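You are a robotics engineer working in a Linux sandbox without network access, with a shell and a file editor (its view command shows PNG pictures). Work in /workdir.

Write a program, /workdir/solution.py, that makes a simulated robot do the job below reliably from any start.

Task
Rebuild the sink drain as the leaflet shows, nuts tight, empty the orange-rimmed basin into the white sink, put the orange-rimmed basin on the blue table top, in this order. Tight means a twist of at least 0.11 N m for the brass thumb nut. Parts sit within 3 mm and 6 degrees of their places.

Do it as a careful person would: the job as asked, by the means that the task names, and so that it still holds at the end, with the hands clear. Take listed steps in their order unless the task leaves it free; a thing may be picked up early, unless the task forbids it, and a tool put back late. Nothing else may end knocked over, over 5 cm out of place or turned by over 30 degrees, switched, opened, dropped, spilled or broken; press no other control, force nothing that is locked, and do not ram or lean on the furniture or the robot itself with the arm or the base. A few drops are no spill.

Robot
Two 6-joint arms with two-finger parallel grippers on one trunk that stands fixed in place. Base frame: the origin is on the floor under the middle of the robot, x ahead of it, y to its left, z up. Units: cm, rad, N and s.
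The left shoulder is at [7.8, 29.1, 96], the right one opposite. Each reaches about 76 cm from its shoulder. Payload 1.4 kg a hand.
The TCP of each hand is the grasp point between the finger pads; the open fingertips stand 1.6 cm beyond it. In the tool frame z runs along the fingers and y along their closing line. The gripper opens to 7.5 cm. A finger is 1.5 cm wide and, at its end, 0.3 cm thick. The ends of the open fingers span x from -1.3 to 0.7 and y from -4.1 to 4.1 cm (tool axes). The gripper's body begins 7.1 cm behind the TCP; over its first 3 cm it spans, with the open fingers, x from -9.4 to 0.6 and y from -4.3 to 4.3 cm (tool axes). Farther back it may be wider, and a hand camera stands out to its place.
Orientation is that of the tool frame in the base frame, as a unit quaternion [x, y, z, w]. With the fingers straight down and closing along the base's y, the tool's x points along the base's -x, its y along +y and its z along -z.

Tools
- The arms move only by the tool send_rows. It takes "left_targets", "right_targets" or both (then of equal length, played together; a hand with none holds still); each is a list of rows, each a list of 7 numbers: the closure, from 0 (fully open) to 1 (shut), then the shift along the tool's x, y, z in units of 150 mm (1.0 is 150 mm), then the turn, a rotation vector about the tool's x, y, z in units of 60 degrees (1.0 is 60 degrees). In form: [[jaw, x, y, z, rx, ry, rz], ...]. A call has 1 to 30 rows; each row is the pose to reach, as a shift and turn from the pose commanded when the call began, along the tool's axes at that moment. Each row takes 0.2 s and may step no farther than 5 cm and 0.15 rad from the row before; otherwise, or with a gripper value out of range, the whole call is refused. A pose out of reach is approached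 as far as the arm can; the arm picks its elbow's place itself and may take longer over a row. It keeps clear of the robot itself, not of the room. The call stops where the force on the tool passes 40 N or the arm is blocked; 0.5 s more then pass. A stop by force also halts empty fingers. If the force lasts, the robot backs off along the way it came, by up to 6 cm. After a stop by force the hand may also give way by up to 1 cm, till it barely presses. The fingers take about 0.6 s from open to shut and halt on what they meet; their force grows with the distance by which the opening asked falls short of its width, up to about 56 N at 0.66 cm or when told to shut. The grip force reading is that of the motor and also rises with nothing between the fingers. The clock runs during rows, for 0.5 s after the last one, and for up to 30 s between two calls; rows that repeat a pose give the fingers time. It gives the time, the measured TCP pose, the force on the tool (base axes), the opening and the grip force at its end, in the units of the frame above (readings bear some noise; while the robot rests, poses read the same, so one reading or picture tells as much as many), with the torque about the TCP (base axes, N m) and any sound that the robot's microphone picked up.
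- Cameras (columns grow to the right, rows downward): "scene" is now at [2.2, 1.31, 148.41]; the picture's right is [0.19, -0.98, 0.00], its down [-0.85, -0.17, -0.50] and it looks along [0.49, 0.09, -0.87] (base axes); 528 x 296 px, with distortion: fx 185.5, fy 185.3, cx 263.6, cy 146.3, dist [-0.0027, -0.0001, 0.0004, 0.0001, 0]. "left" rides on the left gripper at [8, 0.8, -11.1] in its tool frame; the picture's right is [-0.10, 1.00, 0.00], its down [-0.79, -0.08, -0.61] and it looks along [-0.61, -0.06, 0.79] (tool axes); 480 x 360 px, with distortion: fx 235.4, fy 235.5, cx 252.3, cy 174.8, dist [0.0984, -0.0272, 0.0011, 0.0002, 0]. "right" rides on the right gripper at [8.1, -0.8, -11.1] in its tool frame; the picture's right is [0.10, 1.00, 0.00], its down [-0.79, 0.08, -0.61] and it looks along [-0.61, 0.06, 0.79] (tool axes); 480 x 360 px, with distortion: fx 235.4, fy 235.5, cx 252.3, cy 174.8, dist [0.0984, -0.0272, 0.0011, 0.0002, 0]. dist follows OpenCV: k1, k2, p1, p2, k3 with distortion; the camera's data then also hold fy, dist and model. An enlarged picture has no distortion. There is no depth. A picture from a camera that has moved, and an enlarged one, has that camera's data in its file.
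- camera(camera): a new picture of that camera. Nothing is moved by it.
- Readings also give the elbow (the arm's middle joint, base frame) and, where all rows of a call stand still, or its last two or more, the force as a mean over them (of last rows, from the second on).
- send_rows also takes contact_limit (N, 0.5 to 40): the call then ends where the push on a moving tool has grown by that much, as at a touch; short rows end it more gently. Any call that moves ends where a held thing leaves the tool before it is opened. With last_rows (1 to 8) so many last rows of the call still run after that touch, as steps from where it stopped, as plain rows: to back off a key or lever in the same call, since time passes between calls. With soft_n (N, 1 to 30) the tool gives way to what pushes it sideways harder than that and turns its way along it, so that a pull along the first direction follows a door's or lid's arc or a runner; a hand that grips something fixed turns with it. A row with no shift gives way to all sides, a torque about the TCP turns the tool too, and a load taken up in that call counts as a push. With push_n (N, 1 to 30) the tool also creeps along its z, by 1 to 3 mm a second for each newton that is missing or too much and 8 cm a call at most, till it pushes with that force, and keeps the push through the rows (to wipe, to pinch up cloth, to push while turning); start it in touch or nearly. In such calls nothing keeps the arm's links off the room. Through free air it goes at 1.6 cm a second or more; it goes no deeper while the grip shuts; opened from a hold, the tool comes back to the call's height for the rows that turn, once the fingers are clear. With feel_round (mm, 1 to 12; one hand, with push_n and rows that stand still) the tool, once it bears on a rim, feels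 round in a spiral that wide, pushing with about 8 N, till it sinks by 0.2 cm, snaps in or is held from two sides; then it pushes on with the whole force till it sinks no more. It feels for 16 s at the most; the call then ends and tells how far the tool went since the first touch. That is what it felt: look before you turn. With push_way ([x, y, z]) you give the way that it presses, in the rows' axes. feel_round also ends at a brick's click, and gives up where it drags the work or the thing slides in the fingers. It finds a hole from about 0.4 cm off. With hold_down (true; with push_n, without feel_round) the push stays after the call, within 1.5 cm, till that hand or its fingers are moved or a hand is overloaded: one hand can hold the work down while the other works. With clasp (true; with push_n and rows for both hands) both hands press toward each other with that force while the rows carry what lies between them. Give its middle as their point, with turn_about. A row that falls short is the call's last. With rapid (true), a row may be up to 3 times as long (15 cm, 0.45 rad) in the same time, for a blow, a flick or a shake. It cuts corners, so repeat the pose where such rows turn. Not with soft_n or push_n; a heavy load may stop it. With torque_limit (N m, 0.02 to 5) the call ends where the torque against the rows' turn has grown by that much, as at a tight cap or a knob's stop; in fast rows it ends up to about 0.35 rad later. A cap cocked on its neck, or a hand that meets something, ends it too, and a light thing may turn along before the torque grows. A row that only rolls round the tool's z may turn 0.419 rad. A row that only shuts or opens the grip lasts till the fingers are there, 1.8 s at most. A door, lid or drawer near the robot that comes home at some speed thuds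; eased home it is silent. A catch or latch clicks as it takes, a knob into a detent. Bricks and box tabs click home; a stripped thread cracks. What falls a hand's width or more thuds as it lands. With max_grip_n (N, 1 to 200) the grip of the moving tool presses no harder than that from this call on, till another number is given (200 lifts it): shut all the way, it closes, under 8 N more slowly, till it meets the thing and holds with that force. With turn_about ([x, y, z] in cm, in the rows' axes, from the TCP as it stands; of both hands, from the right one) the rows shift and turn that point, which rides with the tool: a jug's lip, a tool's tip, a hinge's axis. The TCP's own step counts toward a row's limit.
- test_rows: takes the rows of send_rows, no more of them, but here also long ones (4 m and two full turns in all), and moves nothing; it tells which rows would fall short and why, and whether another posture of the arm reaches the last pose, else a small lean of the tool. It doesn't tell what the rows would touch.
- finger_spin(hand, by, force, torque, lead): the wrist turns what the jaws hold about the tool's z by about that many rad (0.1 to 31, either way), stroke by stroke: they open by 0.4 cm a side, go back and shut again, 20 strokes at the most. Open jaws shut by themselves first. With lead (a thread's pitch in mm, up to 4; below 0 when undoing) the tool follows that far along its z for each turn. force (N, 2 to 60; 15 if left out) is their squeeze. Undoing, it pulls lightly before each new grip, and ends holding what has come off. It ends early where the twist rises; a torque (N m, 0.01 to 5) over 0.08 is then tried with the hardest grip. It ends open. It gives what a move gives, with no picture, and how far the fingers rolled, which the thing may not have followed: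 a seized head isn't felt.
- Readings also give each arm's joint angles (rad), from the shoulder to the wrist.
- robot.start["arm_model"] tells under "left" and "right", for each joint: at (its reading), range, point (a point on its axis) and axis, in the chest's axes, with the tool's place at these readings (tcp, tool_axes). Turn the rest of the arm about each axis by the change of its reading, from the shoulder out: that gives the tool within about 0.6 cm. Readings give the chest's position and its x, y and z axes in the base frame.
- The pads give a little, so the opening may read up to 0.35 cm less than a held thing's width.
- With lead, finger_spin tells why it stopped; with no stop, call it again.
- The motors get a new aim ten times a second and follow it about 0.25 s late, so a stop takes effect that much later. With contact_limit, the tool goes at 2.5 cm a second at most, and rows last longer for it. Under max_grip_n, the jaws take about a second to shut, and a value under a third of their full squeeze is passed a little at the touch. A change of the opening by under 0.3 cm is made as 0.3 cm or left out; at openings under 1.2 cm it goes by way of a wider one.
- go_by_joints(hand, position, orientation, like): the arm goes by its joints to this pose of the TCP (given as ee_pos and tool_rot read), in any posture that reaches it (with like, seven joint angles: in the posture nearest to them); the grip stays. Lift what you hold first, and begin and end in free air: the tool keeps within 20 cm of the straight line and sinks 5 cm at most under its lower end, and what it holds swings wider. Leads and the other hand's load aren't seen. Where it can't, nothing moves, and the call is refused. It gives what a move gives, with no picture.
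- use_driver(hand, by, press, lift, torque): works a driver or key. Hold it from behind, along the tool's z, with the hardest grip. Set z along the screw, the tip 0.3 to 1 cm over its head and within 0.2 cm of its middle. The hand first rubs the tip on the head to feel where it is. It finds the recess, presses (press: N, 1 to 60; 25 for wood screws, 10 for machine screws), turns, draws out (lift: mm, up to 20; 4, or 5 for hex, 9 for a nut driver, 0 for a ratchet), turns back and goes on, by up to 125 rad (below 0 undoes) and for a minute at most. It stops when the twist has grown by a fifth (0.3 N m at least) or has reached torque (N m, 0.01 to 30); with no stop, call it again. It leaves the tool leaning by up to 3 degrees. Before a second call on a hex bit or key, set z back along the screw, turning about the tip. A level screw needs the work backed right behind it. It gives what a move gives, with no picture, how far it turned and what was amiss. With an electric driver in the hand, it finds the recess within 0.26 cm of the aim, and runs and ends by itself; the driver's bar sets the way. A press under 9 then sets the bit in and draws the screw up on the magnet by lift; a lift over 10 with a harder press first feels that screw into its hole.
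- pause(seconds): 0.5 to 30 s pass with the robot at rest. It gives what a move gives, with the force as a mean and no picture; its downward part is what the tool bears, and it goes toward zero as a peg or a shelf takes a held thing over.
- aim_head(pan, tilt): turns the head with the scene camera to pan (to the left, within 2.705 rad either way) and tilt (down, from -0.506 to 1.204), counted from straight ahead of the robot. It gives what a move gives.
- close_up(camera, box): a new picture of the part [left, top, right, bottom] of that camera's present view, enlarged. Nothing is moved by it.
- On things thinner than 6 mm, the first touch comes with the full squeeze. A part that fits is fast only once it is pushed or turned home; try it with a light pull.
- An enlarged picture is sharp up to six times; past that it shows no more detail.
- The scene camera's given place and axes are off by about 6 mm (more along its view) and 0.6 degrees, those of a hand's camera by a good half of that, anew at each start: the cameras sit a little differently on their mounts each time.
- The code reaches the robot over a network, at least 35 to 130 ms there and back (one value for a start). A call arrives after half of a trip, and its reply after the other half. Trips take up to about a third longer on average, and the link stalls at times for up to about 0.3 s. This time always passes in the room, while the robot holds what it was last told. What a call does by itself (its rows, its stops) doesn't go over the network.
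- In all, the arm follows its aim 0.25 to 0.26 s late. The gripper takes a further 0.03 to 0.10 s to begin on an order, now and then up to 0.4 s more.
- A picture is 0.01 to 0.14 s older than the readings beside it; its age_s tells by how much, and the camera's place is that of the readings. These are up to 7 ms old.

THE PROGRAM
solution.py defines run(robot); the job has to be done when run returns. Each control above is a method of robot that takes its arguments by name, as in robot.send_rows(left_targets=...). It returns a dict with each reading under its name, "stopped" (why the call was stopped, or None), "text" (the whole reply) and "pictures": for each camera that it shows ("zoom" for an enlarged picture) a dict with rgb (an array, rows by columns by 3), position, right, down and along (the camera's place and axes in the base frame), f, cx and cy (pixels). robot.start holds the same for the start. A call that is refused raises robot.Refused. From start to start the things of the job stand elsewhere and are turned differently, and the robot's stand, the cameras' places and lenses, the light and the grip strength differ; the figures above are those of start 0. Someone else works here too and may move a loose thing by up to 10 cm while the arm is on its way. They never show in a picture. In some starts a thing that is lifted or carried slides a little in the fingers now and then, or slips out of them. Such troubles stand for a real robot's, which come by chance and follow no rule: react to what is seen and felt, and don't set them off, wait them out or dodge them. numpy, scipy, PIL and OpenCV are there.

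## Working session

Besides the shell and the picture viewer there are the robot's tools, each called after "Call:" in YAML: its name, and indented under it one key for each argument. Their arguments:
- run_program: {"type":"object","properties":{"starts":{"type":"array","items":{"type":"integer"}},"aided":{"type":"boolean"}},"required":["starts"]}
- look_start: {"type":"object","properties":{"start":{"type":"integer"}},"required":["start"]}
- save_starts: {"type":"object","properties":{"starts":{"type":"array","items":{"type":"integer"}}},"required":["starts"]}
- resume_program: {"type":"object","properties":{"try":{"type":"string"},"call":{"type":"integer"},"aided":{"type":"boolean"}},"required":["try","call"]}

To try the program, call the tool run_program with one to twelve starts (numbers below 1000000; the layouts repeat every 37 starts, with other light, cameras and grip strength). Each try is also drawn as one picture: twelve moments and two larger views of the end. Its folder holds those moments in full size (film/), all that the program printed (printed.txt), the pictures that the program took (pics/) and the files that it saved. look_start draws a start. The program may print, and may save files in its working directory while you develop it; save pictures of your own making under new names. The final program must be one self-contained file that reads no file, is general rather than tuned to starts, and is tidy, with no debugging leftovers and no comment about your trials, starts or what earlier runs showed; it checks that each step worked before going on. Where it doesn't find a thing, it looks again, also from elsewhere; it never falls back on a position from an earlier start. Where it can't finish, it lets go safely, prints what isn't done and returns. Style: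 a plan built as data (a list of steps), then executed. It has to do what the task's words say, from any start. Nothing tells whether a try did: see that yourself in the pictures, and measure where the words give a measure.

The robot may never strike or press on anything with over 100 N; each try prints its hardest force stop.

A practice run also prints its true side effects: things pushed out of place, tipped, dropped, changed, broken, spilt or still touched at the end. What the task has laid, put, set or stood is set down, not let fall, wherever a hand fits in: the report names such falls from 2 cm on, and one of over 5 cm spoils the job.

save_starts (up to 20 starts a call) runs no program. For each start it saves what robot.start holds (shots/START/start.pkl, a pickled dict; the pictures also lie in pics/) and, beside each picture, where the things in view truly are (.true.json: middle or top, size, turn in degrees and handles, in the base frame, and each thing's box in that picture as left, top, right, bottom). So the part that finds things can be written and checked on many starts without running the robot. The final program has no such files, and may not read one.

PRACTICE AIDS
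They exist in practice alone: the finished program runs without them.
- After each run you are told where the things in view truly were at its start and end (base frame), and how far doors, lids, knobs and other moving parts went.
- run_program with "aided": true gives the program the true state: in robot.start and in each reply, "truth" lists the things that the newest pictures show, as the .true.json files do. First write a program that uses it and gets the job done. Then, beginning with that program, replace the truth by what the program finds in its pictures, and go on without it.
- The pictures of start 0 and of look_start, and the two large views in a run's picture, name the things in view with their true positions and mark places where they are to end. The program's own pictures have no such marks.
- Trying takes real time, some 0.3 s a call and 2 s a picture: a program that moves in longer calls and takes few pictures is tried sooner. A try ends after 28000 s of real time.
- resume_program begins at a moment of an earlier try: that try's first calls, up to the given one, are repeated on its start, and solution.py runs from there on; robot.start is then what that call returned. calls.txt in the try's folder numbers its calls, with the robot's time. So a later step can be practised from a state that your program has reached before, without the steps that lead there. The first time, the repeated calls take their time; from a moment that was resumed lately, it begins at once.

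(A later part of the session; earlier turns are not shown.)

```bash
cd /workdir/dev; cat src/c_hand.py; cat th.py i2.py j3.py
```

```text
# ------------------------------------------------------------------ an arm with its hand and camera

class Hand:
    """Moves one arm in true coordinates, and learns how these differ from its readings."""

    # joint zeros, shift of the whole arm, give under weight, camera's shift and turn
    SPREAD = np.r_[0.03, 0.03, 0.03, 0.06, 0.06, 0.08, [2.0] * 3, 0.002, 0.003, 0.01, 0.01, [0.4] * 3, [0.006] * 3]

    def __init__(self, link, name):
        self.link, self.name, self.side = link, name, SIDE[name]
        self.errors = np.zeros(len(self.SPREAD))
        self.mount = self.reading().inverse() @ View(link.first["pictures"][name]).read
        self.white = None
        self.sightings = []
        self.tip_in_camera = None
        self.closure = float(np.clip(1 - self.gap / FULL_GAP, 0, 1))
        self.load = self.held = None            # what it holds, and that thing's pose in the tool frame
        self.failed = []                        # poses at which the work on the present part went wrong
        self.command = self.aim = self.reading()
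        self.goal = self.pose()
        self.lag = np.zeros(3)                  # added to the commanded place, to make up for friction

    # ---- readings and the model

    def reading(self):
        last = self.link.last
        return Pose(last[self.name + "_ee_pos"], Rotation.from_quat(last[self.name + "_tool_rot"]).as_matrix())

    @property
    def gap(self):
        return float(self.link.last[self.name + "_finger_gap"])

    def joints(self):
        return np.delete(np.array(self.link.last[self.name + "_joint angles"], float), 2)

    def joints_at(self, reading):
        """Joint angles for a pose near the present one, also where the elbow is nearly straight."""
        q = self.joints()
        for _ in range(4):
            points, axes, pose = chain(self.side, q)
            jacobian = np.vstack([np.cross(axes, pose.p - points).T, 20 * axes.T])
            miss = np.r_[reading.p - pose.p, 20 * turn_of(reading.R @ pose.R.T)]
            q = q + np.linalg.solve(jacobian.T @ jacobian + 0.01 * np.eye(6), jacobian.T @ miss)
        return q

    def joint_errors(self, moments, errors):
        return errors[:6] + np.r_[0, errors[9:13] * moments[1:5], 0]

    def true_pose(self, q, errors=None, moments=None):
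        errors = self.errors if errors is None else errors
        moments = weight_moments(self.side, q) if moments is None else moments
        return forward(self.side, q + self.joint_errors(moments, errors)).shifted(errors[6:9])

    def true_mount(self, errors=None):
        errors = self.errors if errors is None else errors
        return Pose(self.mount.p + errors[13:16], turn(errors[16:19]) @ self.mount.R)

    def pose(self):
        return self.true_pose(self.joints_at(self.reading()))

    def joints_for(self, pose):
        q = inverse(self.side, pose.shifted(-self.errors[6:9]))
        return None if q is None else q - self.joint_errors(weight_moments(self.side, q), self.errors)

    def room(self, pose):
        """Above 0 where the arm can take the pose; about 0.3 is ample."""
        q = self.joints_for(pose)
        room = joint_room(q)
        if room < -0.1 or pose.p[0] > 38:
            return room
        return min(room, (body_clearance(forward(self.side, q)) - 0.5) / 10)

    def bearing(self, point):
        """The heading from the arm's root to a point."""
        x, y, _ = point - arm_root(self.side)
        return float(np.arctan2(y, x))

    # ---- pictures and calibration

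    def look(self, around=None):
        """A picture of the hand's camera; enlarged round some points, if given."""
        if around is None:
            view = View(self.link.picture(self.name), self.white)
        else:
            whole = View(self.link.first["pictures"][self.name])
            whole.camera = self.pose() @ self.true_mount()
            view = View(self.link.picture(self.name, whole.box_round(around, 4.0)), self.white)
        view.joints = self.joints_at(view.read @ self.mount.inverse())
        view.solids = hand_solids(round(self.gap, 1))
        view.tool = self.true_pose(view.joints)
        view.camera = view.tool @ self.true_mount()
        return view

    def find_tips(self):
        """Measure where the fingers' ends are for the camera, from two openings.  True if these agree."""
        seen = []
        for gap in (2.0, FULL_GAP):
            self.set_gap(gap, rows=3)
            view = self.look(self.pose()([[0.7, y, z] for y in (-4.8, 4.8) for z in (3.5, -1.0)]))
            for which in (-1, 1):
                end = finger_corner(view, which, self.gap)
                if end is None:
                    return False
                seen.append((which, self.gap, (end - view.middle) / view.focal))

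        def misses(x):
            ends = np.array([x[:3] + self.mount.R.T @ [0.7, which * (gap / 2 + x[3]), 0.0]
                             for which, gap, _ in seen])
            slant = np.array([[0, which * gap / 2 * x[4]] for which, gap, _ in seen])
            return np.r_[(ends[:, :2] + slant - ends[:, 2:] * [ray for *_, ray in seen]).ravel(), (x[3] - 0.3) * 0.1]

        found = least_squares(misses, np.r_[self.mount.inverse()(TIP), 0.3, 0.0])
        if np.abs(found.fun).max() > 0.04 or norm(self.mount(found.x[:3]) - TIP) > 1.6:
            return False
        self.tip_in_camera = found.x[:3]
        return True

    def note(self, view, drain, studs):
        """Keep a sighting of the drain, with the direction of its studs if they were seen."""
        unmodelled = np.diag([0.12, 0.12, 0.12, 0.006, 0.006]) ** 2
        covariance = np.linalg.inv(drain.weight / 4 + np.diag([1e-3, 1e-3, 1e-3, 1.0, 1.0])) + unmodelled
        whiten = np.diag([0.0] * 5 + [0.0 if studs is None else 100.0])
        whiten[:5, :5] = np.linalg.inv(np.linalg.cholesky(covariance))
        seen = view.camera.inverse() @ drain.pose.with_yaw(0.0 if studs is None else studs - np.pi / 2)
        self.sightings.append((view.joints, weight_moments(self.side, view.joints), seen, whiten))

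    def calibrate(self, drain):
        """Fit the arm's errors to all sightings so far."""
        home = inverse(self.side, Pose([35.0, 15.0 * self.side, 85.0], FINGERS_DOWN))
        home_moments, home_place = weight_moments(self.side, home), forward(self.side, home).p

        def misses(x):
            errors = x * self.SPREAD
            mount = self.true_mount(errors)
            out = [x, (self.true_pose(home, errors, home_moments).p - home_place) / [1.6, 1.6, 0.6]]
            if self.tip_in_camera is not None:
                out.append((mount(self.tip_in_camera) - TIP) / 0.01)
            for q, moments, seen, whiten in self.sightings:
                thing = self.true_pose(q, errors, moments) @ mount @ seen
                out.append(whiten @ np.r_[thing.p - drain, -thing.axis[1], thing.axis[0], thing.yaw])
            return np.concatenate(out)

        self.errors = least_squares(misses, self.errors / self.SPREAD, loss="soft_l1", f_scale=2.0,
                                    max_nfev=15).x * self.SPREAD
        self.goal = self.pose()

    # ---- moving

    def send(self, readings, **options):
        """Send poses, given as they should read, to the arm.  True if none was cut short."""
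        commands = [self.command]
        for self.aim in readings:
            commands += commands[-1].steps_to(self.aim.shifted(self.lag), 4.8, 0.145)
        for first in range(1, len(commands), 30):
            steps = [self.command.inverse() @ command for command in commands[first:first + 30]]
            rows = [[self.closure] + np.r_[step.p / 15, turn_of(step.R) * 3 / np.pi].tolist() for step in steps]
            reply = self.link.call("send_rows", **{self.name + "_targets": rows}, **options)
            if reply["stopped"] or "out of reach" in reply["text"]:
                self.command = self.aim = self.reading()
                self.goal, self.lag = self.pose(), np.zeros(3)
                return False
            self.command = commands[first + len(steps) - 1]
        return True

    def reading_for(self, pose):
        q = self.joints_for(pose)
        if q is None:
            raise Trouble("a pose is out of the %s arm's reach" % self.name)
        return forward(self.side, q)

    def follow(self, poses, speed, rest=0, **options):
        """Go through true poses on straight lines, at speed cm/s."""
        readings = [self.aim]
        for pose in poses:
            readings += readings[-1].steps_to(self.reading_for(pose), 0.2 * speed, min(0.13, 0.015 * speed))
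        self.goal = poses[-1]
        return self.send(readings[1:] + readings[-1:] * rest, **options)

    def move(self, pose, speed=12.0, rest=0, **options):
        return self.follow([pose], speed, rest, **options)

    def way_to(self, pose):
        """The poses that the hand passes when all joints turn evenly to a pose."""
        start, end = self.joints_at(self.aim), self.joints_for(pose)
        if joint_room(end) < -0.05:
            raise Trouble("a pose is out of the %s arm's reach" % self.name)
        count = int(max(np.abs(end - start).max() / 0.08, norm(pose.p - self.goal.p) / 2.5)) + 1
        return [self.true_pose(start + (end - start) * k / count) for k in range(1, count)] + [pose]

    def creep(self, pose, point=TIP, gain=(0.5, 0.5, 0.5)):
        """A short step to a pose; what a point of the hand then falls short goes into the next command."""
        if not self.move(pose, 2.5):
            raise Trouble("the %s hand was stopped" % self.name)
        miss = pose(point) - self.pose()(point)
        self.lag += np.clip(miss, -0.6, 0.6) * gain
        return miss

    def ask_gap(self, gap):
        """Give the fingers a new opening with the next move."""
        self.closure = float(np.clip(1 - gap / FULL_GAP, 0, 1))

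    def set_gap(self, gap, rows=2, **options):
        self.ask_gap(gap)
        return self.send([self.aim] * rows, **options)

    def holds(self):
        """Whether something keeps the fingers from the opening that was asked for."""
        return self.load is not None and abs(self.gap - FULL_GAP * (1 - self.closure)) > 0.17


class Link:
    """The robot, with its latest readings."""

    def __init__(self, robot):
        self.robot, self.first, self.last = robot, robot.start, robot.start

    def call(self, control, **arguments):
        try:
            reply = getattr(self.robot, control)(**arguments)
        except self.robot.Refused as refusal:
            raise Trouble("%s was refused: %s" % (control, refusal)) from None
        if "left_ee_pos" in reply:
            self.last = reply
        return reply

    def picture(self, camera, box=None):
        if box is None:
            return self.call("camera", camera=camera)["pictures"][camera]
        return self.call("close_up", camera=camera, box=box)["pictures"]["zoom"]

from ana import *
import prog
def thaw(x, link, memo):
    if isinstance(x, tuple):
        if x[0] == '@link': return link
        if x[0] == '@ref': return memo[x[1]]
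        if x[0] == '@tuple': return tuple(thaw(v, link, memo) for v in x[1])
        o = memo[x[1]] = object.__new__(getattr(prog,x[2])); o.__dict__.update({k: thaw(v, link, memo) for k, v in x[3].items()}); return o
    if isinstance(x, dict): return {k: thaw(v, link, memo) for k, v in x.items()}
    if isinstance(x, list): return [thaw(v, link, memo) for v in x]
    return x
class L:
    def picture(s,*a): return s.pic
def site_at(R,name):
    c=R.check[name]; l=L(); l.first=c['first']; l.last=c['last']; return thaw(c['site'],l,{})
def truth_at(R,i):
    return {t['name'].split()[-1]:t for t in R.calls[i][2].get('truth',[])}
from th import *
import pickle,copy,time
D=pickle.load(open('i1.pkl','rb'))
R=Run('53.86'); site=site_at(R,'3'); site.loose=[]
def setup(k,true):
    d,leaf,H=D[k]
    t=np.array([36.9+5*round((d[0]-36.9)/5),5*round(d[1]/5),67])
    site.drain=np.r_[true,67]+(d-t); site.leaflet=None
    for h,(e,p,Rm) in zip(site.hands.values(),H): h.errors=e; h.mount=Pose(p,Rm)
def above(point,dist=23.0,ab=0.42):
    best=0
    for hand in site.hands.values():
        for el in np.arange(1.4,0.8,-0.05):
            if el<=best: break
            if any(hand.room(p)>0.08 and site.clearance(p,FULL_GAP)>2 and site.wrist_clearance(hand,p)>0.5 for p in (site.view_pose(hand,point,hand.bearing(point)+t,el,dist,ab) for t in (0,.5,-.5,1,-1,1.4,-1.4))): best=el; break
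    return best
if __name__=='__main__':
  for x in (36.9,41.9,46.9,51.9):
    for y in (-10,-5,0,5):
        out=[]
        for k in range(len(D)):
            setup(k,(x,y)); out.append(above(site.drain+PARTS['ball'].seat*UP))
        print(x,y,np.round(out,2))
from th import *
R=Run('59.98'); site=site_at(R,'11'); h=site.hands['right']
print(site.drain,h.errors.round(3))
cmd=h.command
basin=np.array([48.8,-35.3,74.0])+(site.drain-[51.9,-5,67])
for ci in (626,627):
  for r in R.calls[ci][1]['right_targets']:
    P=cmd@Pose(np.array(r[1:4])*15,turn(np.array(r[4:])*np.pi/3)); q=inverse(-1,P); T=h.true_pose(q)
    pts=T(HAND_POINTS); d=level_distance(pts,basin); c=np.maximum(d-16,pts[:,2]-85.6); k=c.argmin()
    print(ci,T(TIP),'cam',T(h.mount.p),'q',q,'clear %.1f'%c[k],HAND_POINTS[k])
  cmd=P
```

```bash
cd /workdir/dev; cat s8.py s4.py wrap.py dbg.py | head -220; ls ../runs | tail -20
```

```text
logged('draw_nearer', True); logged('laid_on'); logged('spot_near')
SITE = [None]
_dn = draw_nearer
def draw_nearer(site, *a):
    SITE[0] = site
    try: return _dn(site, *a)
    finally: SITE[0] = None
_f2 = Hand.follow
def follow2(self, poses, speed=12.0, rest=0, **o):
    drag = SITE[0] is not None and len(poses) == 9 and speed == 2.5
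    if drag: SITE[0].enlarged(drum(self.pose()(TIP) - [3, 0, 0], 9.0, 3.0))
    r = _f2(self, poses, speed, rest, **o)
    if drag:
        say('DRAG', r, 'tip', self.pose()(TIP), 'want', poses[-1](TIP), 'F', self.force, 'q', self.joints(), tt())
        self.look(drum(self.pose()(TIP) - UP, 3.0, 2.0))
    return r
Hand.follow = follow2
_clear = clear_hands
def clear_hands(site):
    _clear(site); site.enlarged(drum(site.drain, 25.0, 10.0))
PLAN[-1] = (PLAN[-1][0], clear_hands, ())

# ---- logging wrappers
def short(x):
    if isinstance(x, Site): return ''
    if isinstance(x, Hand): return x.name[0].upper()
    if isinstance(x, View): return 'p%s' % x.index
    if isinstance(x, Pose): return 'P%s t%.2f' % (x.p, x.tilt)
    if isinstance(x, float): return '%.2f' % x
    if isinstance(x, (tuple, list)): return '(' + ' '.join(short(v) for v in x[:6]) + ')'
    if callable(x): return 'f'
    return str(x)
CUR = ['']
def tt():
    t = truth(None) if CALLS else {}
    return ' '.join('%s%s y%s t%s' % (n, np.array(t[n]['centre']), t[n]['yaw'], t[n]['tilt']) for n in t if n.rstrip('2') == CUR[0])
def logged(name, before=False):
    f = globals()[name]
    def g(*a, **k):
        if before: say('>', name, *[short(x) for x in a])
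        t = time.process_time(); r = f(*a, **k); t = time.process_time() - t
        say('<', name, *([] if before else [short(x) for x in a]), '=', short(r), '(%.1fs)' % t if t > 1 else '', tt())
        return r
    globals()[name] = g
for _n in 'roll_ball nudge_in take lower_in let_go set_aside lower_to grip_basin set_basin_down'.split(): logged(_n, True)
for _n in 'best_hand sight_part sight_drain sight_in_drain best_stroke plan_pour basin_in find_basin find_studs find_holes'.split(): logged(_n)
def _tinit(self, *a):
    Exception.__init__(self, *a); say('TROUBLE', *a, tt())
Trouble.__init__ = _tinit
def method(cls, name, text):
    f = getattr(cls, name)
    def g(self, *a, **k):
        r = f(self, *a, **k); say(name, text(self, r, *a), tt()); return r
    setattr(cls, name, g)
def heldtxt(h): return '' if h.load is None else 'held %s ax%s' % ((h.pose() @ h.held).p, np.degrees((h.pose() @ h.held).axis[:2]).round(1))
method(Hand, 'creep', lambda h, r, *a: '%s tip %s miss %s F %s gap %.2f %s' % (h.name[0], h.pose()(TIP), r, h.force.round(0), h.gap, heldtxt(h)))
_carry = carry
def carry(site, poses, *a):
    r = _carry(site, poses, *a); h = site.hands['right']; want = poses[-1] @ h.held.inverse()
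    say('carry', r, 'n%d miss %s %.3f lag %.1f F %s gap %.2f w %.1f %s' % (len(poses), want.p - h.pose().p, norm(turn_of(want.R @ h.pose().R.T)), norm(h.command.p - h.reading().p), h.force.round(0), h.gap, site.water, heldtxt(h)), tt()); return r
method(Hand, 'set_gap', lambda h, r, *a: '%s %.2f -> %.2f %.0fN' % (h.name[0], a[0], h.gap, h.grip_force))
method(Hand, 'calibrate', lambda h, r, *a: '%s n%d %s %s' % (h.name[0], len(h.sightings), np.degrees(h.errors[:6]).round(1), h.errors[6:9]))
method(Hand, 'find_tips', lambda h, r, *a: '%s %s' % (r, h.tip_in_camera is not None and h.mount(h.tip_in_camera)))
_sbh = sight_basin_held
def sight_basin_held(hand):
    try: _sbh(hand)
    finally: f = FITS[-1]; say('sight_basin_held sup %.2f seen %.2f swing %s tilt %.1f' % (f['support'], f['seen'], np.degrees(turn_of(rim_grip().R @ hand.held.R)).round(1), np.degrees((hand.pose() @ hand.held).tilt)), tt())
method(Site, 'survey', lambda s, r, *a: ' '.join('%s%s' % (k, p[:2].round(1)) for k, p in s.loose))
_sh = sight_held
def sight_held(hand, view):
    old = hand.held; r = _sh(hand, view); say('sight_held', r, 'p%s moved %s' % (view.index, hand.held.p - old.p), heldtxt(hand), 'yaw %.1f' % np.degrees((hand.pose() @ hand.held).yaw), tt()); return r
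_follow = Hand.follow
def follow(self, poses, speed=12.0, rest=0, **o):
    r = _follow(self, poses, speed, rest, **o)
    if 'torque_limit' in o: say('stroke', r, 'heading %.2f gap %.2f grip %.0f T %s F %s z %.2f' % (heading_of(self.pose()), self.gap, self.grip_force, self.link.last[self.name + '_wrist_torque'], self.force.round(0), self.pose()(TIP)[2]), tt())
    return r
Hand.follow = follow
STEPS = None
BY_START = {}
EE = {0: (29.26, 16.11, 101.19), 1: (25.6, 47.2, 101.08), 2: (26.57, 45.55, 101.03), 3: (22.43, 49.99, 101.08), 4: (26.43, 46.28, 101.13), 5: (27.91, 43.58, 100.97), 6: (29.14, 16.3, 101.2), 7: (29.29, 16.16, 101.21), 8: (30.39, 13.89, 101.24), 9: (26.51, 6.74, 101.23), 10: (19.71, 52.44, 101.11), 11: (25.96, 46.25, 100.84), 12: (22.08, 49.94, 101.27), 13: (32.97, 31.69, 101.21), 14: (32.52, 22.45, 101.18), 15: (26.34, 45.67, 100.9), 16: (27.18, 44.62, 101.02), 17: (29.65, 15.38, 101.21), 18: (31.72, 23.6, 101.22), 19: (25.73, 9.0, 101.22)}
STATE_NAME = None
def run(robot):
    try:
        site = Site(robot) if STATE is None else resumed(robot)
        steps = BY_START.get(min(EE, key=lambda k: norm(np.array(EE[k]) - robot.start['left_ee_pos'])), STEPS) if STATE is None else STEPS
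        if isinstance(steps, tuple): steps, opts = steps; globals().update(opts)
        first = 0 if STATE is None else int(STATE_NAME)
        for k, (name, step, arguments) in enumerate(PLAN):
            if k < first or steps is not None and k not in steps: continue
            checkpoint(str(k), site); say('=====', name)
            CUR[0] = arguments[0] if step is put_in else 'basin' if 'basin' in name else ''
            try: step(site, *arguments)
            except Trouble as trouble:
                say('FAILED', name, trouble, loud=True); dump(); give_up(site); return
            dump()
        say('DONE', loud=True)
    except Exception:
        say(traceback.format_exc()[-900:], loud=True)
    finally: dump()

# ================= development wrapper (not part of the final program)
import pickle, time, traceback, copy
np.set_printoptions(precision=2, suppress=True, linewidth=220)
CALLS, FITS, NPIC, CHECK = [], [], [3], {}
Hand.force = property(lambda h: np.array(h.link.last[h.name + '_force'], float))
Hand.grip_force = property(lambda h: float(h.link.last[h.name + '_grasp_force']))
_call = Link.call
def call(self, control, **a):
    r = _call(self, control, **a)
    for p in r.get('pictures', {}).values():
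        p['index'] = NPIC[0]; NPIC[0] += 1
    extra = [l for l in r['text'].split('\n') if not l.startswith(('left_', 'right_', 'chest', 'head', 'clock')) and 'joints allow' not in l and not (l.startswith('stops so far') and ';' not in l)] if 'left_ee_pos' in r else []
    CALLS.append((control, a, {k: v for k, v in r.items() if k not in ('pictures',)}))
    if extra: say('  >>', control, '; '.join(extra)[:260])
    return r
Link.call = call
def clock(): return next((c[2]['clock'] for c in CALLS[::-1] if 'clock' in c[2]), 0)
LINES = []
def say(*a, loud=False):
    line = '[%d %.0fs p%d] ' % (len(CALLS), clock(), NPIC[0] - 1) + ' '.join(str(x) if not isinstance(x, float) else '%.2f' % x for x in a)
    LINES.append(line)
    if loud or LOUD: print(line)
LOUD = False
_vinit = View.__init__
def vinit(self, picture, white=None):
    _vinit(self, picture, white); self.index = picture.get('index')
View.__init__ = vinit
_bal = View.balance
def bal(self, white): _bal(self, white); self.white = white
View.balance = bal
def pack(x):
    if isinstance(x, Pose): return ('Pose', x.p, x.R)
    return x
def meta(view): return {k: pack(v) for k, v in view.__dict__.items() if k not in ('raw', 'image')}
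_fit = fit
def fit(view, kind, guess, spread, tilt=0.02, mask=None, pivot=None, rims=None):
    f = _fit(view, kind, guess, spread, tilt, mask, pivot); f.error = 0
    FITS.append(dict(view=meta(view), kind=kind, guess=pack(guess), spread=spread, tilt=tilt, rims=rims and [tuple(r.__dict__.values()) for r in rims], pose=pack(f.pose), support=f.support, seen=f.seen, error=f.error, call=len(CALLS)))
    LINES.append('      fit#%d p%s %s at %s d %s tilt %s sup %.2f seen %.2f err %.2f' % (len(FITS) - 1, view.index, kind, f.pose.p, f.pose.p - guess.p, np.degrees(f.pose.axis[:2]).round(1), f.support, f.seen, f.error))
    return f
def truth(link):
    T = {}
    for t in CALLS[-1][2].get('truth', []) if CALLS else link.first.get('truth', []):
        n = t['name'].split()[-1]
        T[n + '2' if n in T else n] = t
    return T
def tr(link, n):
    t = truth(link).get(n)
    return None if t is None else (t['centre'], t['yaw'], t['tilt'])
def dump():
    pickle.dump(dict(calls=CALLS, fits=FITS, check=CHECK, npic=NPIC[0]), open('log.pkl', 'wb'))
    open('lines.txt', 'w').write('\n'.join(LINES) + '\n')
import base64, zlib
def freeze(x, memo):
    if isinstance(x, Link): return ('@link',)
    if type(x).__module__ == Pose.__module__ and not isinstance(x, type):
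        if id(x) in memo: return ('@ref', id(x))
        memo[id(x)] = x
        return ('@obj', id(x), type(x).__name__, {k: freeze(v, memo) for k, v in x.__dict__.items()})
    if isinstance(x, dict): return {k: freeze(v, memo) for k, v in x.items()}
    if isinstance(x, list): return [freeze(v, memo) for v in x]
    if isinstance(x, tuple): return ('@tuple', [freeze(v, memo) for v in x])
    return x
def thaw(x, link, memo):
    if isinstance(x, tuple):
        if x[0] == '@link': return link
        if x[0] == '@ref': return memo[x[1]]
        if x[0] == '@tuple': return tuple(thaw(v, link, memo) for v in x[1])
        o = memo[x[1]] = object.__new__(globals()[x[2]]); o.__dict__.update({k: thaw(v, link, memo) for k, v in x[3].items()}); return o
    if isinstance(x, dict): return {k: thaw(v, link, memo) for k, v in x.items()}
    if isinstance(x, list): return [thaw(v, link, memo) for v in x]
    return x
BASE = [0]
def checkpoint(name, site):
    CHECK[name] = dict(call=BASE[0] + len(CALLS), site=freeze(site, {}), last={k: v for k, v in site.link.last.items() if k not in ('pictures', 'text')},
                       first={'pictures': {c: dict(p, rgb=np.zeros(p['rgb'].shape, np.uint8)) for c, p in site.link.first['pictures'].items()}})
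    say('CHECK', name, 'call', BASE[0] + len(CALLS))
STATE = None
def resumed(robot):
    c = pickle.loads(zlib.decompress(base64.b64decode(STATE))); link = Link(robot); link.first = dict(c['first'], truth=robot.start.get('truth', []))
    link.last = robot.start if 'left_ee_pos' in robot.start else c['last']; BASE[0] = c['call']
    return thaw(c['site'], link, {})
056_start25
056_start26
056_start27
057_start24
058_start28
058_start29
058_start30
058_start31
058_start32
058_start33
058_start34
058_start35
059_start135
059_start21
059_start24
059_start33
059_start35
059_start61
059_start72
059_start98
```

```bash
cd /workdir/dev; for s in 24 61 98 135; do echo == $s; grep -v "fit#" ../runs/059_start$s/lines.txt | grep -n -i -E "draw|nearer|far away|laid|again" | cut -c1-200 | head -40; done
```

```text
== 24
578:[534 922s p88] > draw_nearer  nut 0
579:[534 922s p88] < laid_on  L nut [77.16 10.36 74.  ] (1.40 -1.40) = (P[76.36 10.59 76.5 ] t2.09 -1.40)  nut[51.9 -1.1 67.5] y-33.0 t0 nut2[77.3  8.8 74.7] y-86.0 t0
582:[538 937s p89] < laid_on  L nut [78.09 10.07 73.94] (-1.40) = (P[77.24 10.3  76.36] t2.04 -1.40)  nut[51.9 -1.1 67.5] y-33.0 t0 nut2[77.3  8.8 74.7] y-86.0 t0
592:[549 949s p92] < laid_on  L nut [77.08 10.79 73.95] (-1.40) = (P[76.27 11.   76.44] t2.09 -1.40)  nut[51.9 -1.1 67.5] y-33.0 t0 nut2[76.3  9.1 74.7] y-88.0 t0
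602:[560 961s p95] < laid_on  L nut [76.12 11.46 73.92] (-1.40) = (P[75.35 11.66 76.49] t2.14 -1.40)  nut[51.9 -1.1 67.5] y-33.0 t0 nut2[75.3  9.8 74.7] y-86.0 t0
612:[571 974s p98] < laid_on  L nut [75.71 12.74 73.92] (-1.40) = (P[74.98 12.92 76.55] t2.19 -1.40)  nut[51.9 -1.1 67.5] y-33.0 t0 nut2[75.  11.2 74.7] y-81.0 t0
622:[582 987s p101] < laid_on  L nut [75.06 14.02 73.97] (-1.40) = (P[74.37 14.18 76.66] t2.24 -1.40)  nut[51.9 -1.1 67.5] y-33.0 t0 nut2[74.3 12.4 74.7] y-80.0 t0
632:[593 999s p104] < laid_on  L nut [73.26 15.03 73.94] (-1.40) = (P[72.74 15.15 76.81] t2.39 -1.40)  nut[51.9 -1.1 67.5] y-33.0 t0 nut2[72.6 13.4 74.7] y-83.0 t0
642:[604 1012s p107] < laid_on  L nut [69.48 15.92 73.94] (-1.40) = (P[69.01 16.03 76.86] t2.44 -1.40)  nut[51.9 -1.1 67.5] y-33.0 t0 nut2[68.9 14.4 74.7] y-78.0 t0
652:[615 1024s p110] < laid_on  L nut [65.81 16.86 73.96] (-1.40) = (P[65.34 16.96 76.88] t2.44 -1.40)  nut[51.9 -1.1 67.5] y-33.0 t0 nut2[65.2 15.4 74.7] y-72.0 t0
662:[627 1039s p113] < draw_nearer = None (1.7s) nut[51.9 -1.1 67.5] y-33.0 t0 nut2[61.7 16.7 74.7] y-71.0 t0
663:[627 1039s p113] TROUBLE the nut stood too far away nut[51.9 -1.1 67.5] y-33.0 t0 nut2[61.7 16.7 74.7] y-71.0 t0
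== 61
458:[413 760s p78] > draw_nearer  nut 0
459:[413 760s p78] < laid_on  L nut [75.24  9.48 74.  ] (1.40 -1.40) = (P[74.44  9.72 76.5 ] t2.09 1.40)  nut[51.9 -1.1 67.5] y-58.0 t0 nut2[77.3  8.8 74.7] y-86.0 t0
462:[417 774s p79] < laid_on  L nut [76.63  9.82 74.14] (1.40) = (P[75.79 10.06 76.57] t2.04 1.40)  nut[51.9 -1.1 67.5] y-58.0 t0 nut2[77.3  8.8 74.7] y-86.0 t0
472:[428 786s p82] < laid_on  L nut [75.89  9.92 74.2 ] (1.40) = (P[75.08 10.15 76.7 ] t2.09 1.40)  nut[51.9 -1.1 67.5] y-58.0 t0 nut2[76.6  9.  74.7] y-85.0 t0
482:[439 799s p85] < laid_on  L nut [75.27 10.03 74.15] (1.40) = (P[74.47 10.27 76.65] t2.09 1.40)  nut[51.9 -1.1 67.5] y-58.0 t0 nut2[76.   9.1 74.7] y-84.0 t0
492:[450 811s p88] < laid_on  L nut [74.65 10.41 74.21] (1.40) = (P[73.88 10.63 76.78] t2.14 1.40)  nut[51.9 -1.1 67.5] y-58.0 t0 nut2[75.3  9.4 74.7] y-81.0 t0
502:[461 824s p91] < laid_on  L nut [74.15 11.34 74.19] (1.40) = (P[73.43 11.54 76.82] t2.19 1.40)  nut[51.9 -1.1 67.5] y-58.0 t0 nut2[74.9 10.4 74.7] y-76.0 t0
512:[472 837s p94] < laid_on  L nut [73.15 12.96 74.17] (1.40) = (P[72.52 13.12 76.93] t2.29 1.40)  nut[51.9 -1.1 67.5] y-58.0 t0 nut2[73.9 12.  74.7] y-74.0 t0
522:[483 849s p97] < laid_on  L nut [71.98 14.08 74.19] (1.40) = (P[71.39 14.22 77.01] t2.34 1.40)  nut[51.9 -1.1 67.5] y-58.0 t0 nut2[72.7 13.1 74.7] y-73.0 t0
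532:[494 860s p100] < laid_on  L nut [68.14 14.26 74.19] (1.40) = (P[67.67 14.38 77.11] t2.44 1.40)  nut[51.9 -1.1 67.5] y-58.0 t0 nut2[69.  13.6 74.7] y-73.0 t0
542:[505 872s p103] < laid_on  L nut [64.32 14.99 74.23] (1.40) = (P[63.85 15.11 77.16] t2.44 1.40)  nut[51.9 -1.1 67.5] y-58.0 t0 nut2[65.2 14.4 74.7] y-73.0 t0
552:[517 887s p106] < draw_nearer = None (2.0s) nut[51.9 -1.1 67.5] y-58.0 t0 nut2[61.5 15.2 74.7] y-75.0 t0
553:[517 887s p106] TROUBLE the nut stood too far away nut[51.9 -1.1 67.5] y-58.0 t0 nut2[61.5 15.2 74.7] y-75.0 t0
== 98
466:[422 795s p78] > draw_nearer  nut 0
467:[422 795s p78] < laid_on  L nut [76.24  9.41 74.  ] (1.40 -1.40) = (P[75.44  9.64 76.5 ] t2.09 1.40)  nut[51.9 -1.1 67.5] y-88.0 t0 nut2[77.3  8.8 74.7] y-86.0 t0
470:[426 810s p79] < laid_on  L nut [77.45  9.79 74.18] (1.40) = (P[76.61 10.03 76.61] t2.04 1.40)  nut[51.9 -1.1 67.5] y-88.0 t0 nut2[77.3  8.8 74.7] y-86.0 t0
480:[437 822s p82] < laid_on  L nut [76.61  9.94 74.23] (1.40) = (P[75.8  10.17 76.73] t2.09 1.40)  nut[51.9 -1.1 67.5] y-88.0 t0 nut2[76.5  9.  74.7] y-85.0 t0
490:[448 835s p85] < laid_on  L nut [75.99 10.1  74.22] (1.40) = (P[75.18 10.33 76.72] t2.09 1.40)  nut[51.9 -1.1 67.5] y-88.0 t0 nut2[75.9  9.1 74.7] y-84.0 t0
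500:[459 848s p88] < laid_on  L nut [75.56 10.13 74.22] (1.40) = (P[74.79 10.34 76.79] t2.14 1.40)  nut[51.9 -1.1 67.5] y-88.0 t0 nut2[75.5  9.1 74.7] y-80.0 t0
510:[470 861s p91] < laid_on  L nut [75.12 10.38 74.19] (1.40) = (P[74.35 10.59 76.76] t2.14 1.40)  nut[51.9 -1.1 67.5] y-88.0 t0 nut2[75.   9.4 74.7] y-73.0 t0
520:[481 874s p94] < laid_on  L nut [74.84 11.19 74.24] (1.40) = (P[74.12 11.38 76.87] t2.19 1.40)  nut[51.9 -1.1 67.5] y-88.0 t0 nut2[74.8 10.2 74.7] y-67.0 t0
530:[492 887s p97] < laid_on  L nut [74.65 12.12 74.18] (1.40) = (P[73.96 12.29 76.87] t2.24 1.40)  nut[51.9 -1.1 67.5] y-88.0 t0 nut2[74.6 11.3 74.7] y-63.0 t0
540:[503 900s p100] < laid_on  L nut [73.69 13.49 74.2 ] (1.40) = (P[73.06 13.65 76.95] t2.29 1.40)  nut[51.9 -1.1 67.5] y-88.0 t0 nut2[73.6 12.6 74.7] y-51.0 t0
550:[514 913s p103] < laid_on  L nut [73.28 13.78 74.18] (1.40) = (P[72.7  13.92 76.99] t2.34 1.40)  nut[51.9 -1.1 67.5] y-88.0 t0 nut2[73.3 13.  74.7] y-41.0 t0
560:[525 926s p106] < laid_on  L nut [69.9  14.51 74.24] (1.40) = (P[69.44 14.62 77.17] t2.44 1.40)  nut[51.9 -1.1 67.5] y-88.0 t0 nut2[69.9 13.5 74.7] y-41.0 t0
568:[535 940s p108] < draw_nearer = None (2.1s) nut[51.9 -1.1 67.5] y-88.0 t0 nut2[66.1 14.  74.7] y-39.0 t0
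569:[535 940s p108] TROUBLE the nut stood too far away nut[51.9 -1.1 67.5] y-88.0 t0 nut2[66.1 14.  74.7] y-39.0 t0
== 135
459:[417 799s p78] > draw_nearer  nut 0
460:[417 799s p78] < laid_on  L nut [76.9   8.79 74.  ] (1.40 -1.40) = (P[76.1   9.03 76.5 ] t2.09 1.40)  nut[51.9 -1.1 67.5] y-83.0 t0 nut2[77.3  8.8 74.7] y-86.0 t0
463:[421 814s p79] < laid_on  L nut [78.31  9.18 74.15] (1.40) = (P[77.47  9.43 76.58] t2.04 1.40)  nut[51.9 -1.1 67.5] y-83.0 t0 nut2[77.3  8.8 74.7] y-86.0 t0
473:[432 828s p82] < laid_on  L nut [77.64  9.34 74.19] (1.40) = (P[76.8   9.58 76.62] t2.04 1.40)  nut[51.9 -1.1 67.5] y-83.0 t0 nut2[76.7  9.  74.7] y-85.0 t0
483:[443 841s p85] < laid_on  L nut [76.95  9.43 74.17] (1.40) = (P[76.14  9.66 76.66] t2.09 1.40)  nut[51.9 -1.1 67.5] y-83.0 t0 nut2[76.   9.  74.7] y-84.0 t0
493:[454 854s p88] < laid_on  L nut [76.01 10.01 74.16] (1.40) = (P[75.24 10.23 76.72] t2.14 1.40)  nut[51.9 -1.1 67.5] y-83.0 t0 nut2[75.   9.7 74.7] y-82.0 t0
503:[465 868s p91] < laid_on  L nut [75.67 11.34 74.14] (1.40) = (P[74.94 11.54 76.77] t2.19 1.40)  nut[51.9 -1.1 67.5] y-83.0 t0 nut2[74.7 11.  74.7] y-75.0 t0
513:[476 881s p94] < laid_on  L nut [74.68 12.7  74.16] (1.40) = (P[74.05 12.86 76.92] t2.29 1.40)  nut[51.9 -1.1 67.5] y-83.0 t0 nut2[73.8 12.4 74.7] y-72.0 t0
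523:[487 894s p97] < laid_on  L nut [74.58 12.79 74.15] (1.40) = (P[73.94 12.95 76.9 ] t2.29 1.40)  nut[51.9 -1.1 67.5] y-83.0 t0 nut2[73.7 12.5 74.7] y-62.0 t0
533:[498 908s p100] < laid_on  L nut [71.43 13.55 74.14] (1.40) = (P[70.97 13.67 77.07] t2.44 1.40)  nut[51.9 -1.1 67.5] y-83.0 t0 nut2[70.6 13.3 74.7] y-53.0 t0
543:[509 921s p103] < laid_on  L nut [67.57 13.92 74.14] (1.40) = (P[67.1  14.04 77.06] t2.44 1.40)  nut[51.9 -1.1 67.5] y-83.0 t0 nut2[66.8 13.9 74.7] y-44.0 t0
553:[520 934s p106] < laid_on  L nut [63.53 14.76 74.16] (1.40) = (P[63.06 14.88 77.08] t2.44 1.40)  nut[51.9 -1.1 67.5] y-83.0 t0 nut2[62.8 14.7 74.7] y-45.0 t0
561:[530 948s p108] < draw_nearer = None (2.0s) nut[51.9 -1.1 67.5] y-83.0 t0 nut2[58.7 15.5 74.7] y-43.0 t0
562:[530 948s p108] TROUBLE the nut stood too far away nut[51.9 -1.1 67.5] y-83.0 t0 nut2[58.7 15.5 74.7] y-43.0 t0
```

```bash
cd /workdir/dev; cat fake.py; cat i5.py; cat ana.py | head -60; grep -n "basin" src/b_vision.py
```

```text
from th import *
class Fake:
    """ideal kinematic link: records the joint path"""
    def __init__(s,site):
        s.site=site; s.first=site.link.first; s.last=dict(site.link.last); s.path=[]
        site.link=s
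        for h in site.hands.values(): h.link=s
    def call(s,ctl,**a):
        for n,h in s.site.hands.items():
            rows=a.get(n+'_targets')
            if not rows: continue
            prev=h.command
            for r in rows:
                P=h.command@Pose(np.array(r[1:4])*15,turn(np.array(r[4:])*np.pi/3))
                for p in prev.steps_to(P,1.0,0.05):
                    q=inverse(h.side,p)
                    if q is not None: s.path.append((n,q,h.load))
                prev=P
            s.last[n+'_ee_pos']=P.p; s.last[n+'_tool_rot']=Rotation.from_matrix(P.R).as_quat()
            if q is not None: s.last[n+'_joint angles']=np.insert(q,2,0)
            s.last[n+'_finger_gap']=FULL_GAP*(1-rows[-1][0])
        s.last.update(stopped=None,text=''); return s.last
    def worst(s):
        site=s.site; w=[99,99,99]
        for n,q,load in s.path:
            h=site.hands[n]; pts=wrist_points(h.side,q)+h.errors[6:9]; T=h.true_pose(q)
            w=np.minimum(w,[site.off_tap(pts),site.before_leaflet(pts).min(),site.off_tap(T(HAND_POINTS))])
        s.path=[]; return w
from i2 import *
def gtf(self,hand,poses):
    pose = next((p for p in poses if hand.room(p) > 0.08 and self.clearance(p, FULL_GAP) > 2.0 and self.wrist_clearance(hand, p) > 0.5), None)
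    self.last=pose; return pose is not None
prog.Site.go_to_first=gtf
def rubcost(way):
    spot=(PARTS["ball"].seat + 2 * BALL_RADIUS) * UP; drain=site.drain; begin,end=-way*.5,way*.6
    def cost(hand, heading):
        return (max(strain(site, hand, 'ball', on_top(drain + spot, heading, aside, height), drain)
                    for aside, height in ((begin, 0.0), (end, 0.0), (begin, 5.0)))
                + at_studs(site, on_top(drain + spot, heading, begin), 0.0))
    return min(cost(hand,h) for hand in site.hands.values() for h in hand.bearing(drain)+TURNS)
for x,y in ((51.9,0),(51.9,-5),(51.9,5),(51.9,-10),(46.9,0),(36.9,0),(36.9,5),(36.9,-10),(36.9,-5)):
    print('drain',x,y)
    for k in range(0,len(D),3):
        setup(k,(x,y)); pt=site.drain+PARTS['ball'].seat*UP
        h=site.go_above(pt); o=['above %.2f%s'%(np.arcsin(unit(site.last(h.mount.p)-pt)[2]),h.name[0])]
        o.append('rub %.1f'%max(rubcost(w) for w in circle(1,n=4)))
        for st in STUDS:
            try: h,lean,run=best_stroke(site,site.drain+st-.3*UP); o.append('nut %s %.2f %d'%(h.name[0],lean,len(run)))
            except Trouble: o.append('NO NUT')
        for kind in ('cup','ring','funnel','sieve','grate','nut','nut'):
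            tgt=site.drain+(STUDS[len(o)%2] if kind=='nut' else 0)
            foot=site.drain+(FLANGE_RADIUS+1.6+PARTS[kind].radius)*rot_z(np.radians(150))[:,0]
            b=best_hand(site,kind,Pose(foot,rot_z(np.pi/2)),tgt); o.append('%s %s'%(kind[:2],'NEVER' if b is None else '%s%.1f/%.2f'%(b[0].name[0],b[1][0],b[1][2])))
        o.append('cal '+' '.join(str(sum(site.go_to_see(h,site.drain,*w) for w in ((0.0, 0.85, 28), (0.9, 0.95, 24), (-0.9, 0.95, 24), (0.0, 0.7, 19), (0.4, 0.7, 22), (-0.4, 0.8, 30)))) for h in site.hands.values()))
        print('  ',*o,sep=' | ')
from prog import *
import pickle,glob,json,sys,os
from mont import mont
np.set_printoptions(precision=2,suppress=True,linewidth=200)
def unpack(x): return Pose(x[1],x[2]) if isinstance(x,tuple) and len(x)==3 and isinstance(x[0],str) else x
def rundir(d):
    a=str(d).split('.'); return glob.glob('/workdir/runs/%03d_start%s'%(int(a[0]),a[1] if len(a)>1 else '*'))[0]
class Run:
    def __init__(s,d=-1):
        s.dir=rundir(d)
        s.__dict__.update(pickle.load(open(s.dir+'/log.pkl','rb'))); s.pics=sorted(glob.glob(s.dir+'/pics/*.png'),key=lambda f:int(os.path.basename(f).split('_')[0]))
        s.off=len(s.pics)-getattr(s,'npic',len(s.pics))
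    def bgr(s,i): return cv2.imread(s.pics[i+s.off])
    def pic(s,i):
        p=json.load(open(s.pics[i+s.off][:-4]+'.json')); p['rgb']=s.bgr(i)[:,:,::-1]; return p
    def view(s,m):
        v=View(s.pic(m['index']),m['white']); v.__dict__.update({k:unpack(x) for k,x in m.items()}); return v
def show(v): return (255*(v.image[:,:,::-1]/max(.6,np.percentile(v.image,99))).clip(0,1)**.8).astype(np.uint8)
def draw(v,kind,pose,im=None,rims=None,col=(0,0,255)):
    im=show(v) if im is None else im
    P=pose(outline(kind,pose,v.camera.p)[0])
    for u in v.pixels(P[v.sees(P)]): cv2.circle(im,tuple(np.int32(u*16).tolist()),10,col,-1,cv2.LINE_AA,4)
    return im
def pics(R,idx,cols=4,scale=0.7):
    ims=[]
    for i in idx:
        F=[f for f in R.fits if f['view']['index']==i]
        if F:
            v=R.view(F[-1]['view']); im=show(v); last={f['kind']:f for f in F}
            for f in last.values(): draw(R.view(f['view']),f['kind'],unpack(f['pose']),im,f['rims'] and [Rim(*r) for r in f['rims']],(0,0,255) if f['support']>.6 else (255,0,255))
        else: im=show(View(R.pic(i)))
        cv2.putText(im,str(i),(3,22),0,0.8,(0,255,0),2); ims.append(im)
    mont(ims,cols,scale=scale,gain=False)
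if __name__=='__main__':
    pics(Run(sys.argv[1]),eval('np.r_[%s]'%sys.argv[2]),int(sys.argv[3]) if len(sys.argv)>3 else 4,float(sys.argv[4]) if len(sys.argv)>4 else 0.7)
84:    if kind in ("ball", "basin"):
114:    "basin": [Rim(14.25, 11.5), Rim(12.85, 10.15, -1, "far")],
259:           "nut": (0.9, 0, 0.7, 1.5), "basin": (11.3, 13.3, 14.1, 16.5)}
418:def find_tabs(view, basin):
419:    """The direction in which the basin's two orange tabs lie."""
422:    points = basin + np.stack([15.4 * np.cos(turns), 15.4 * np.sin(turns), np.full(turns.shape, 11.1)], -1)
424:    scores = (looks_like("basin", view.colours_at(points)) * seen).sum(1) / np.maximum(seen.sum(1), 9)
```

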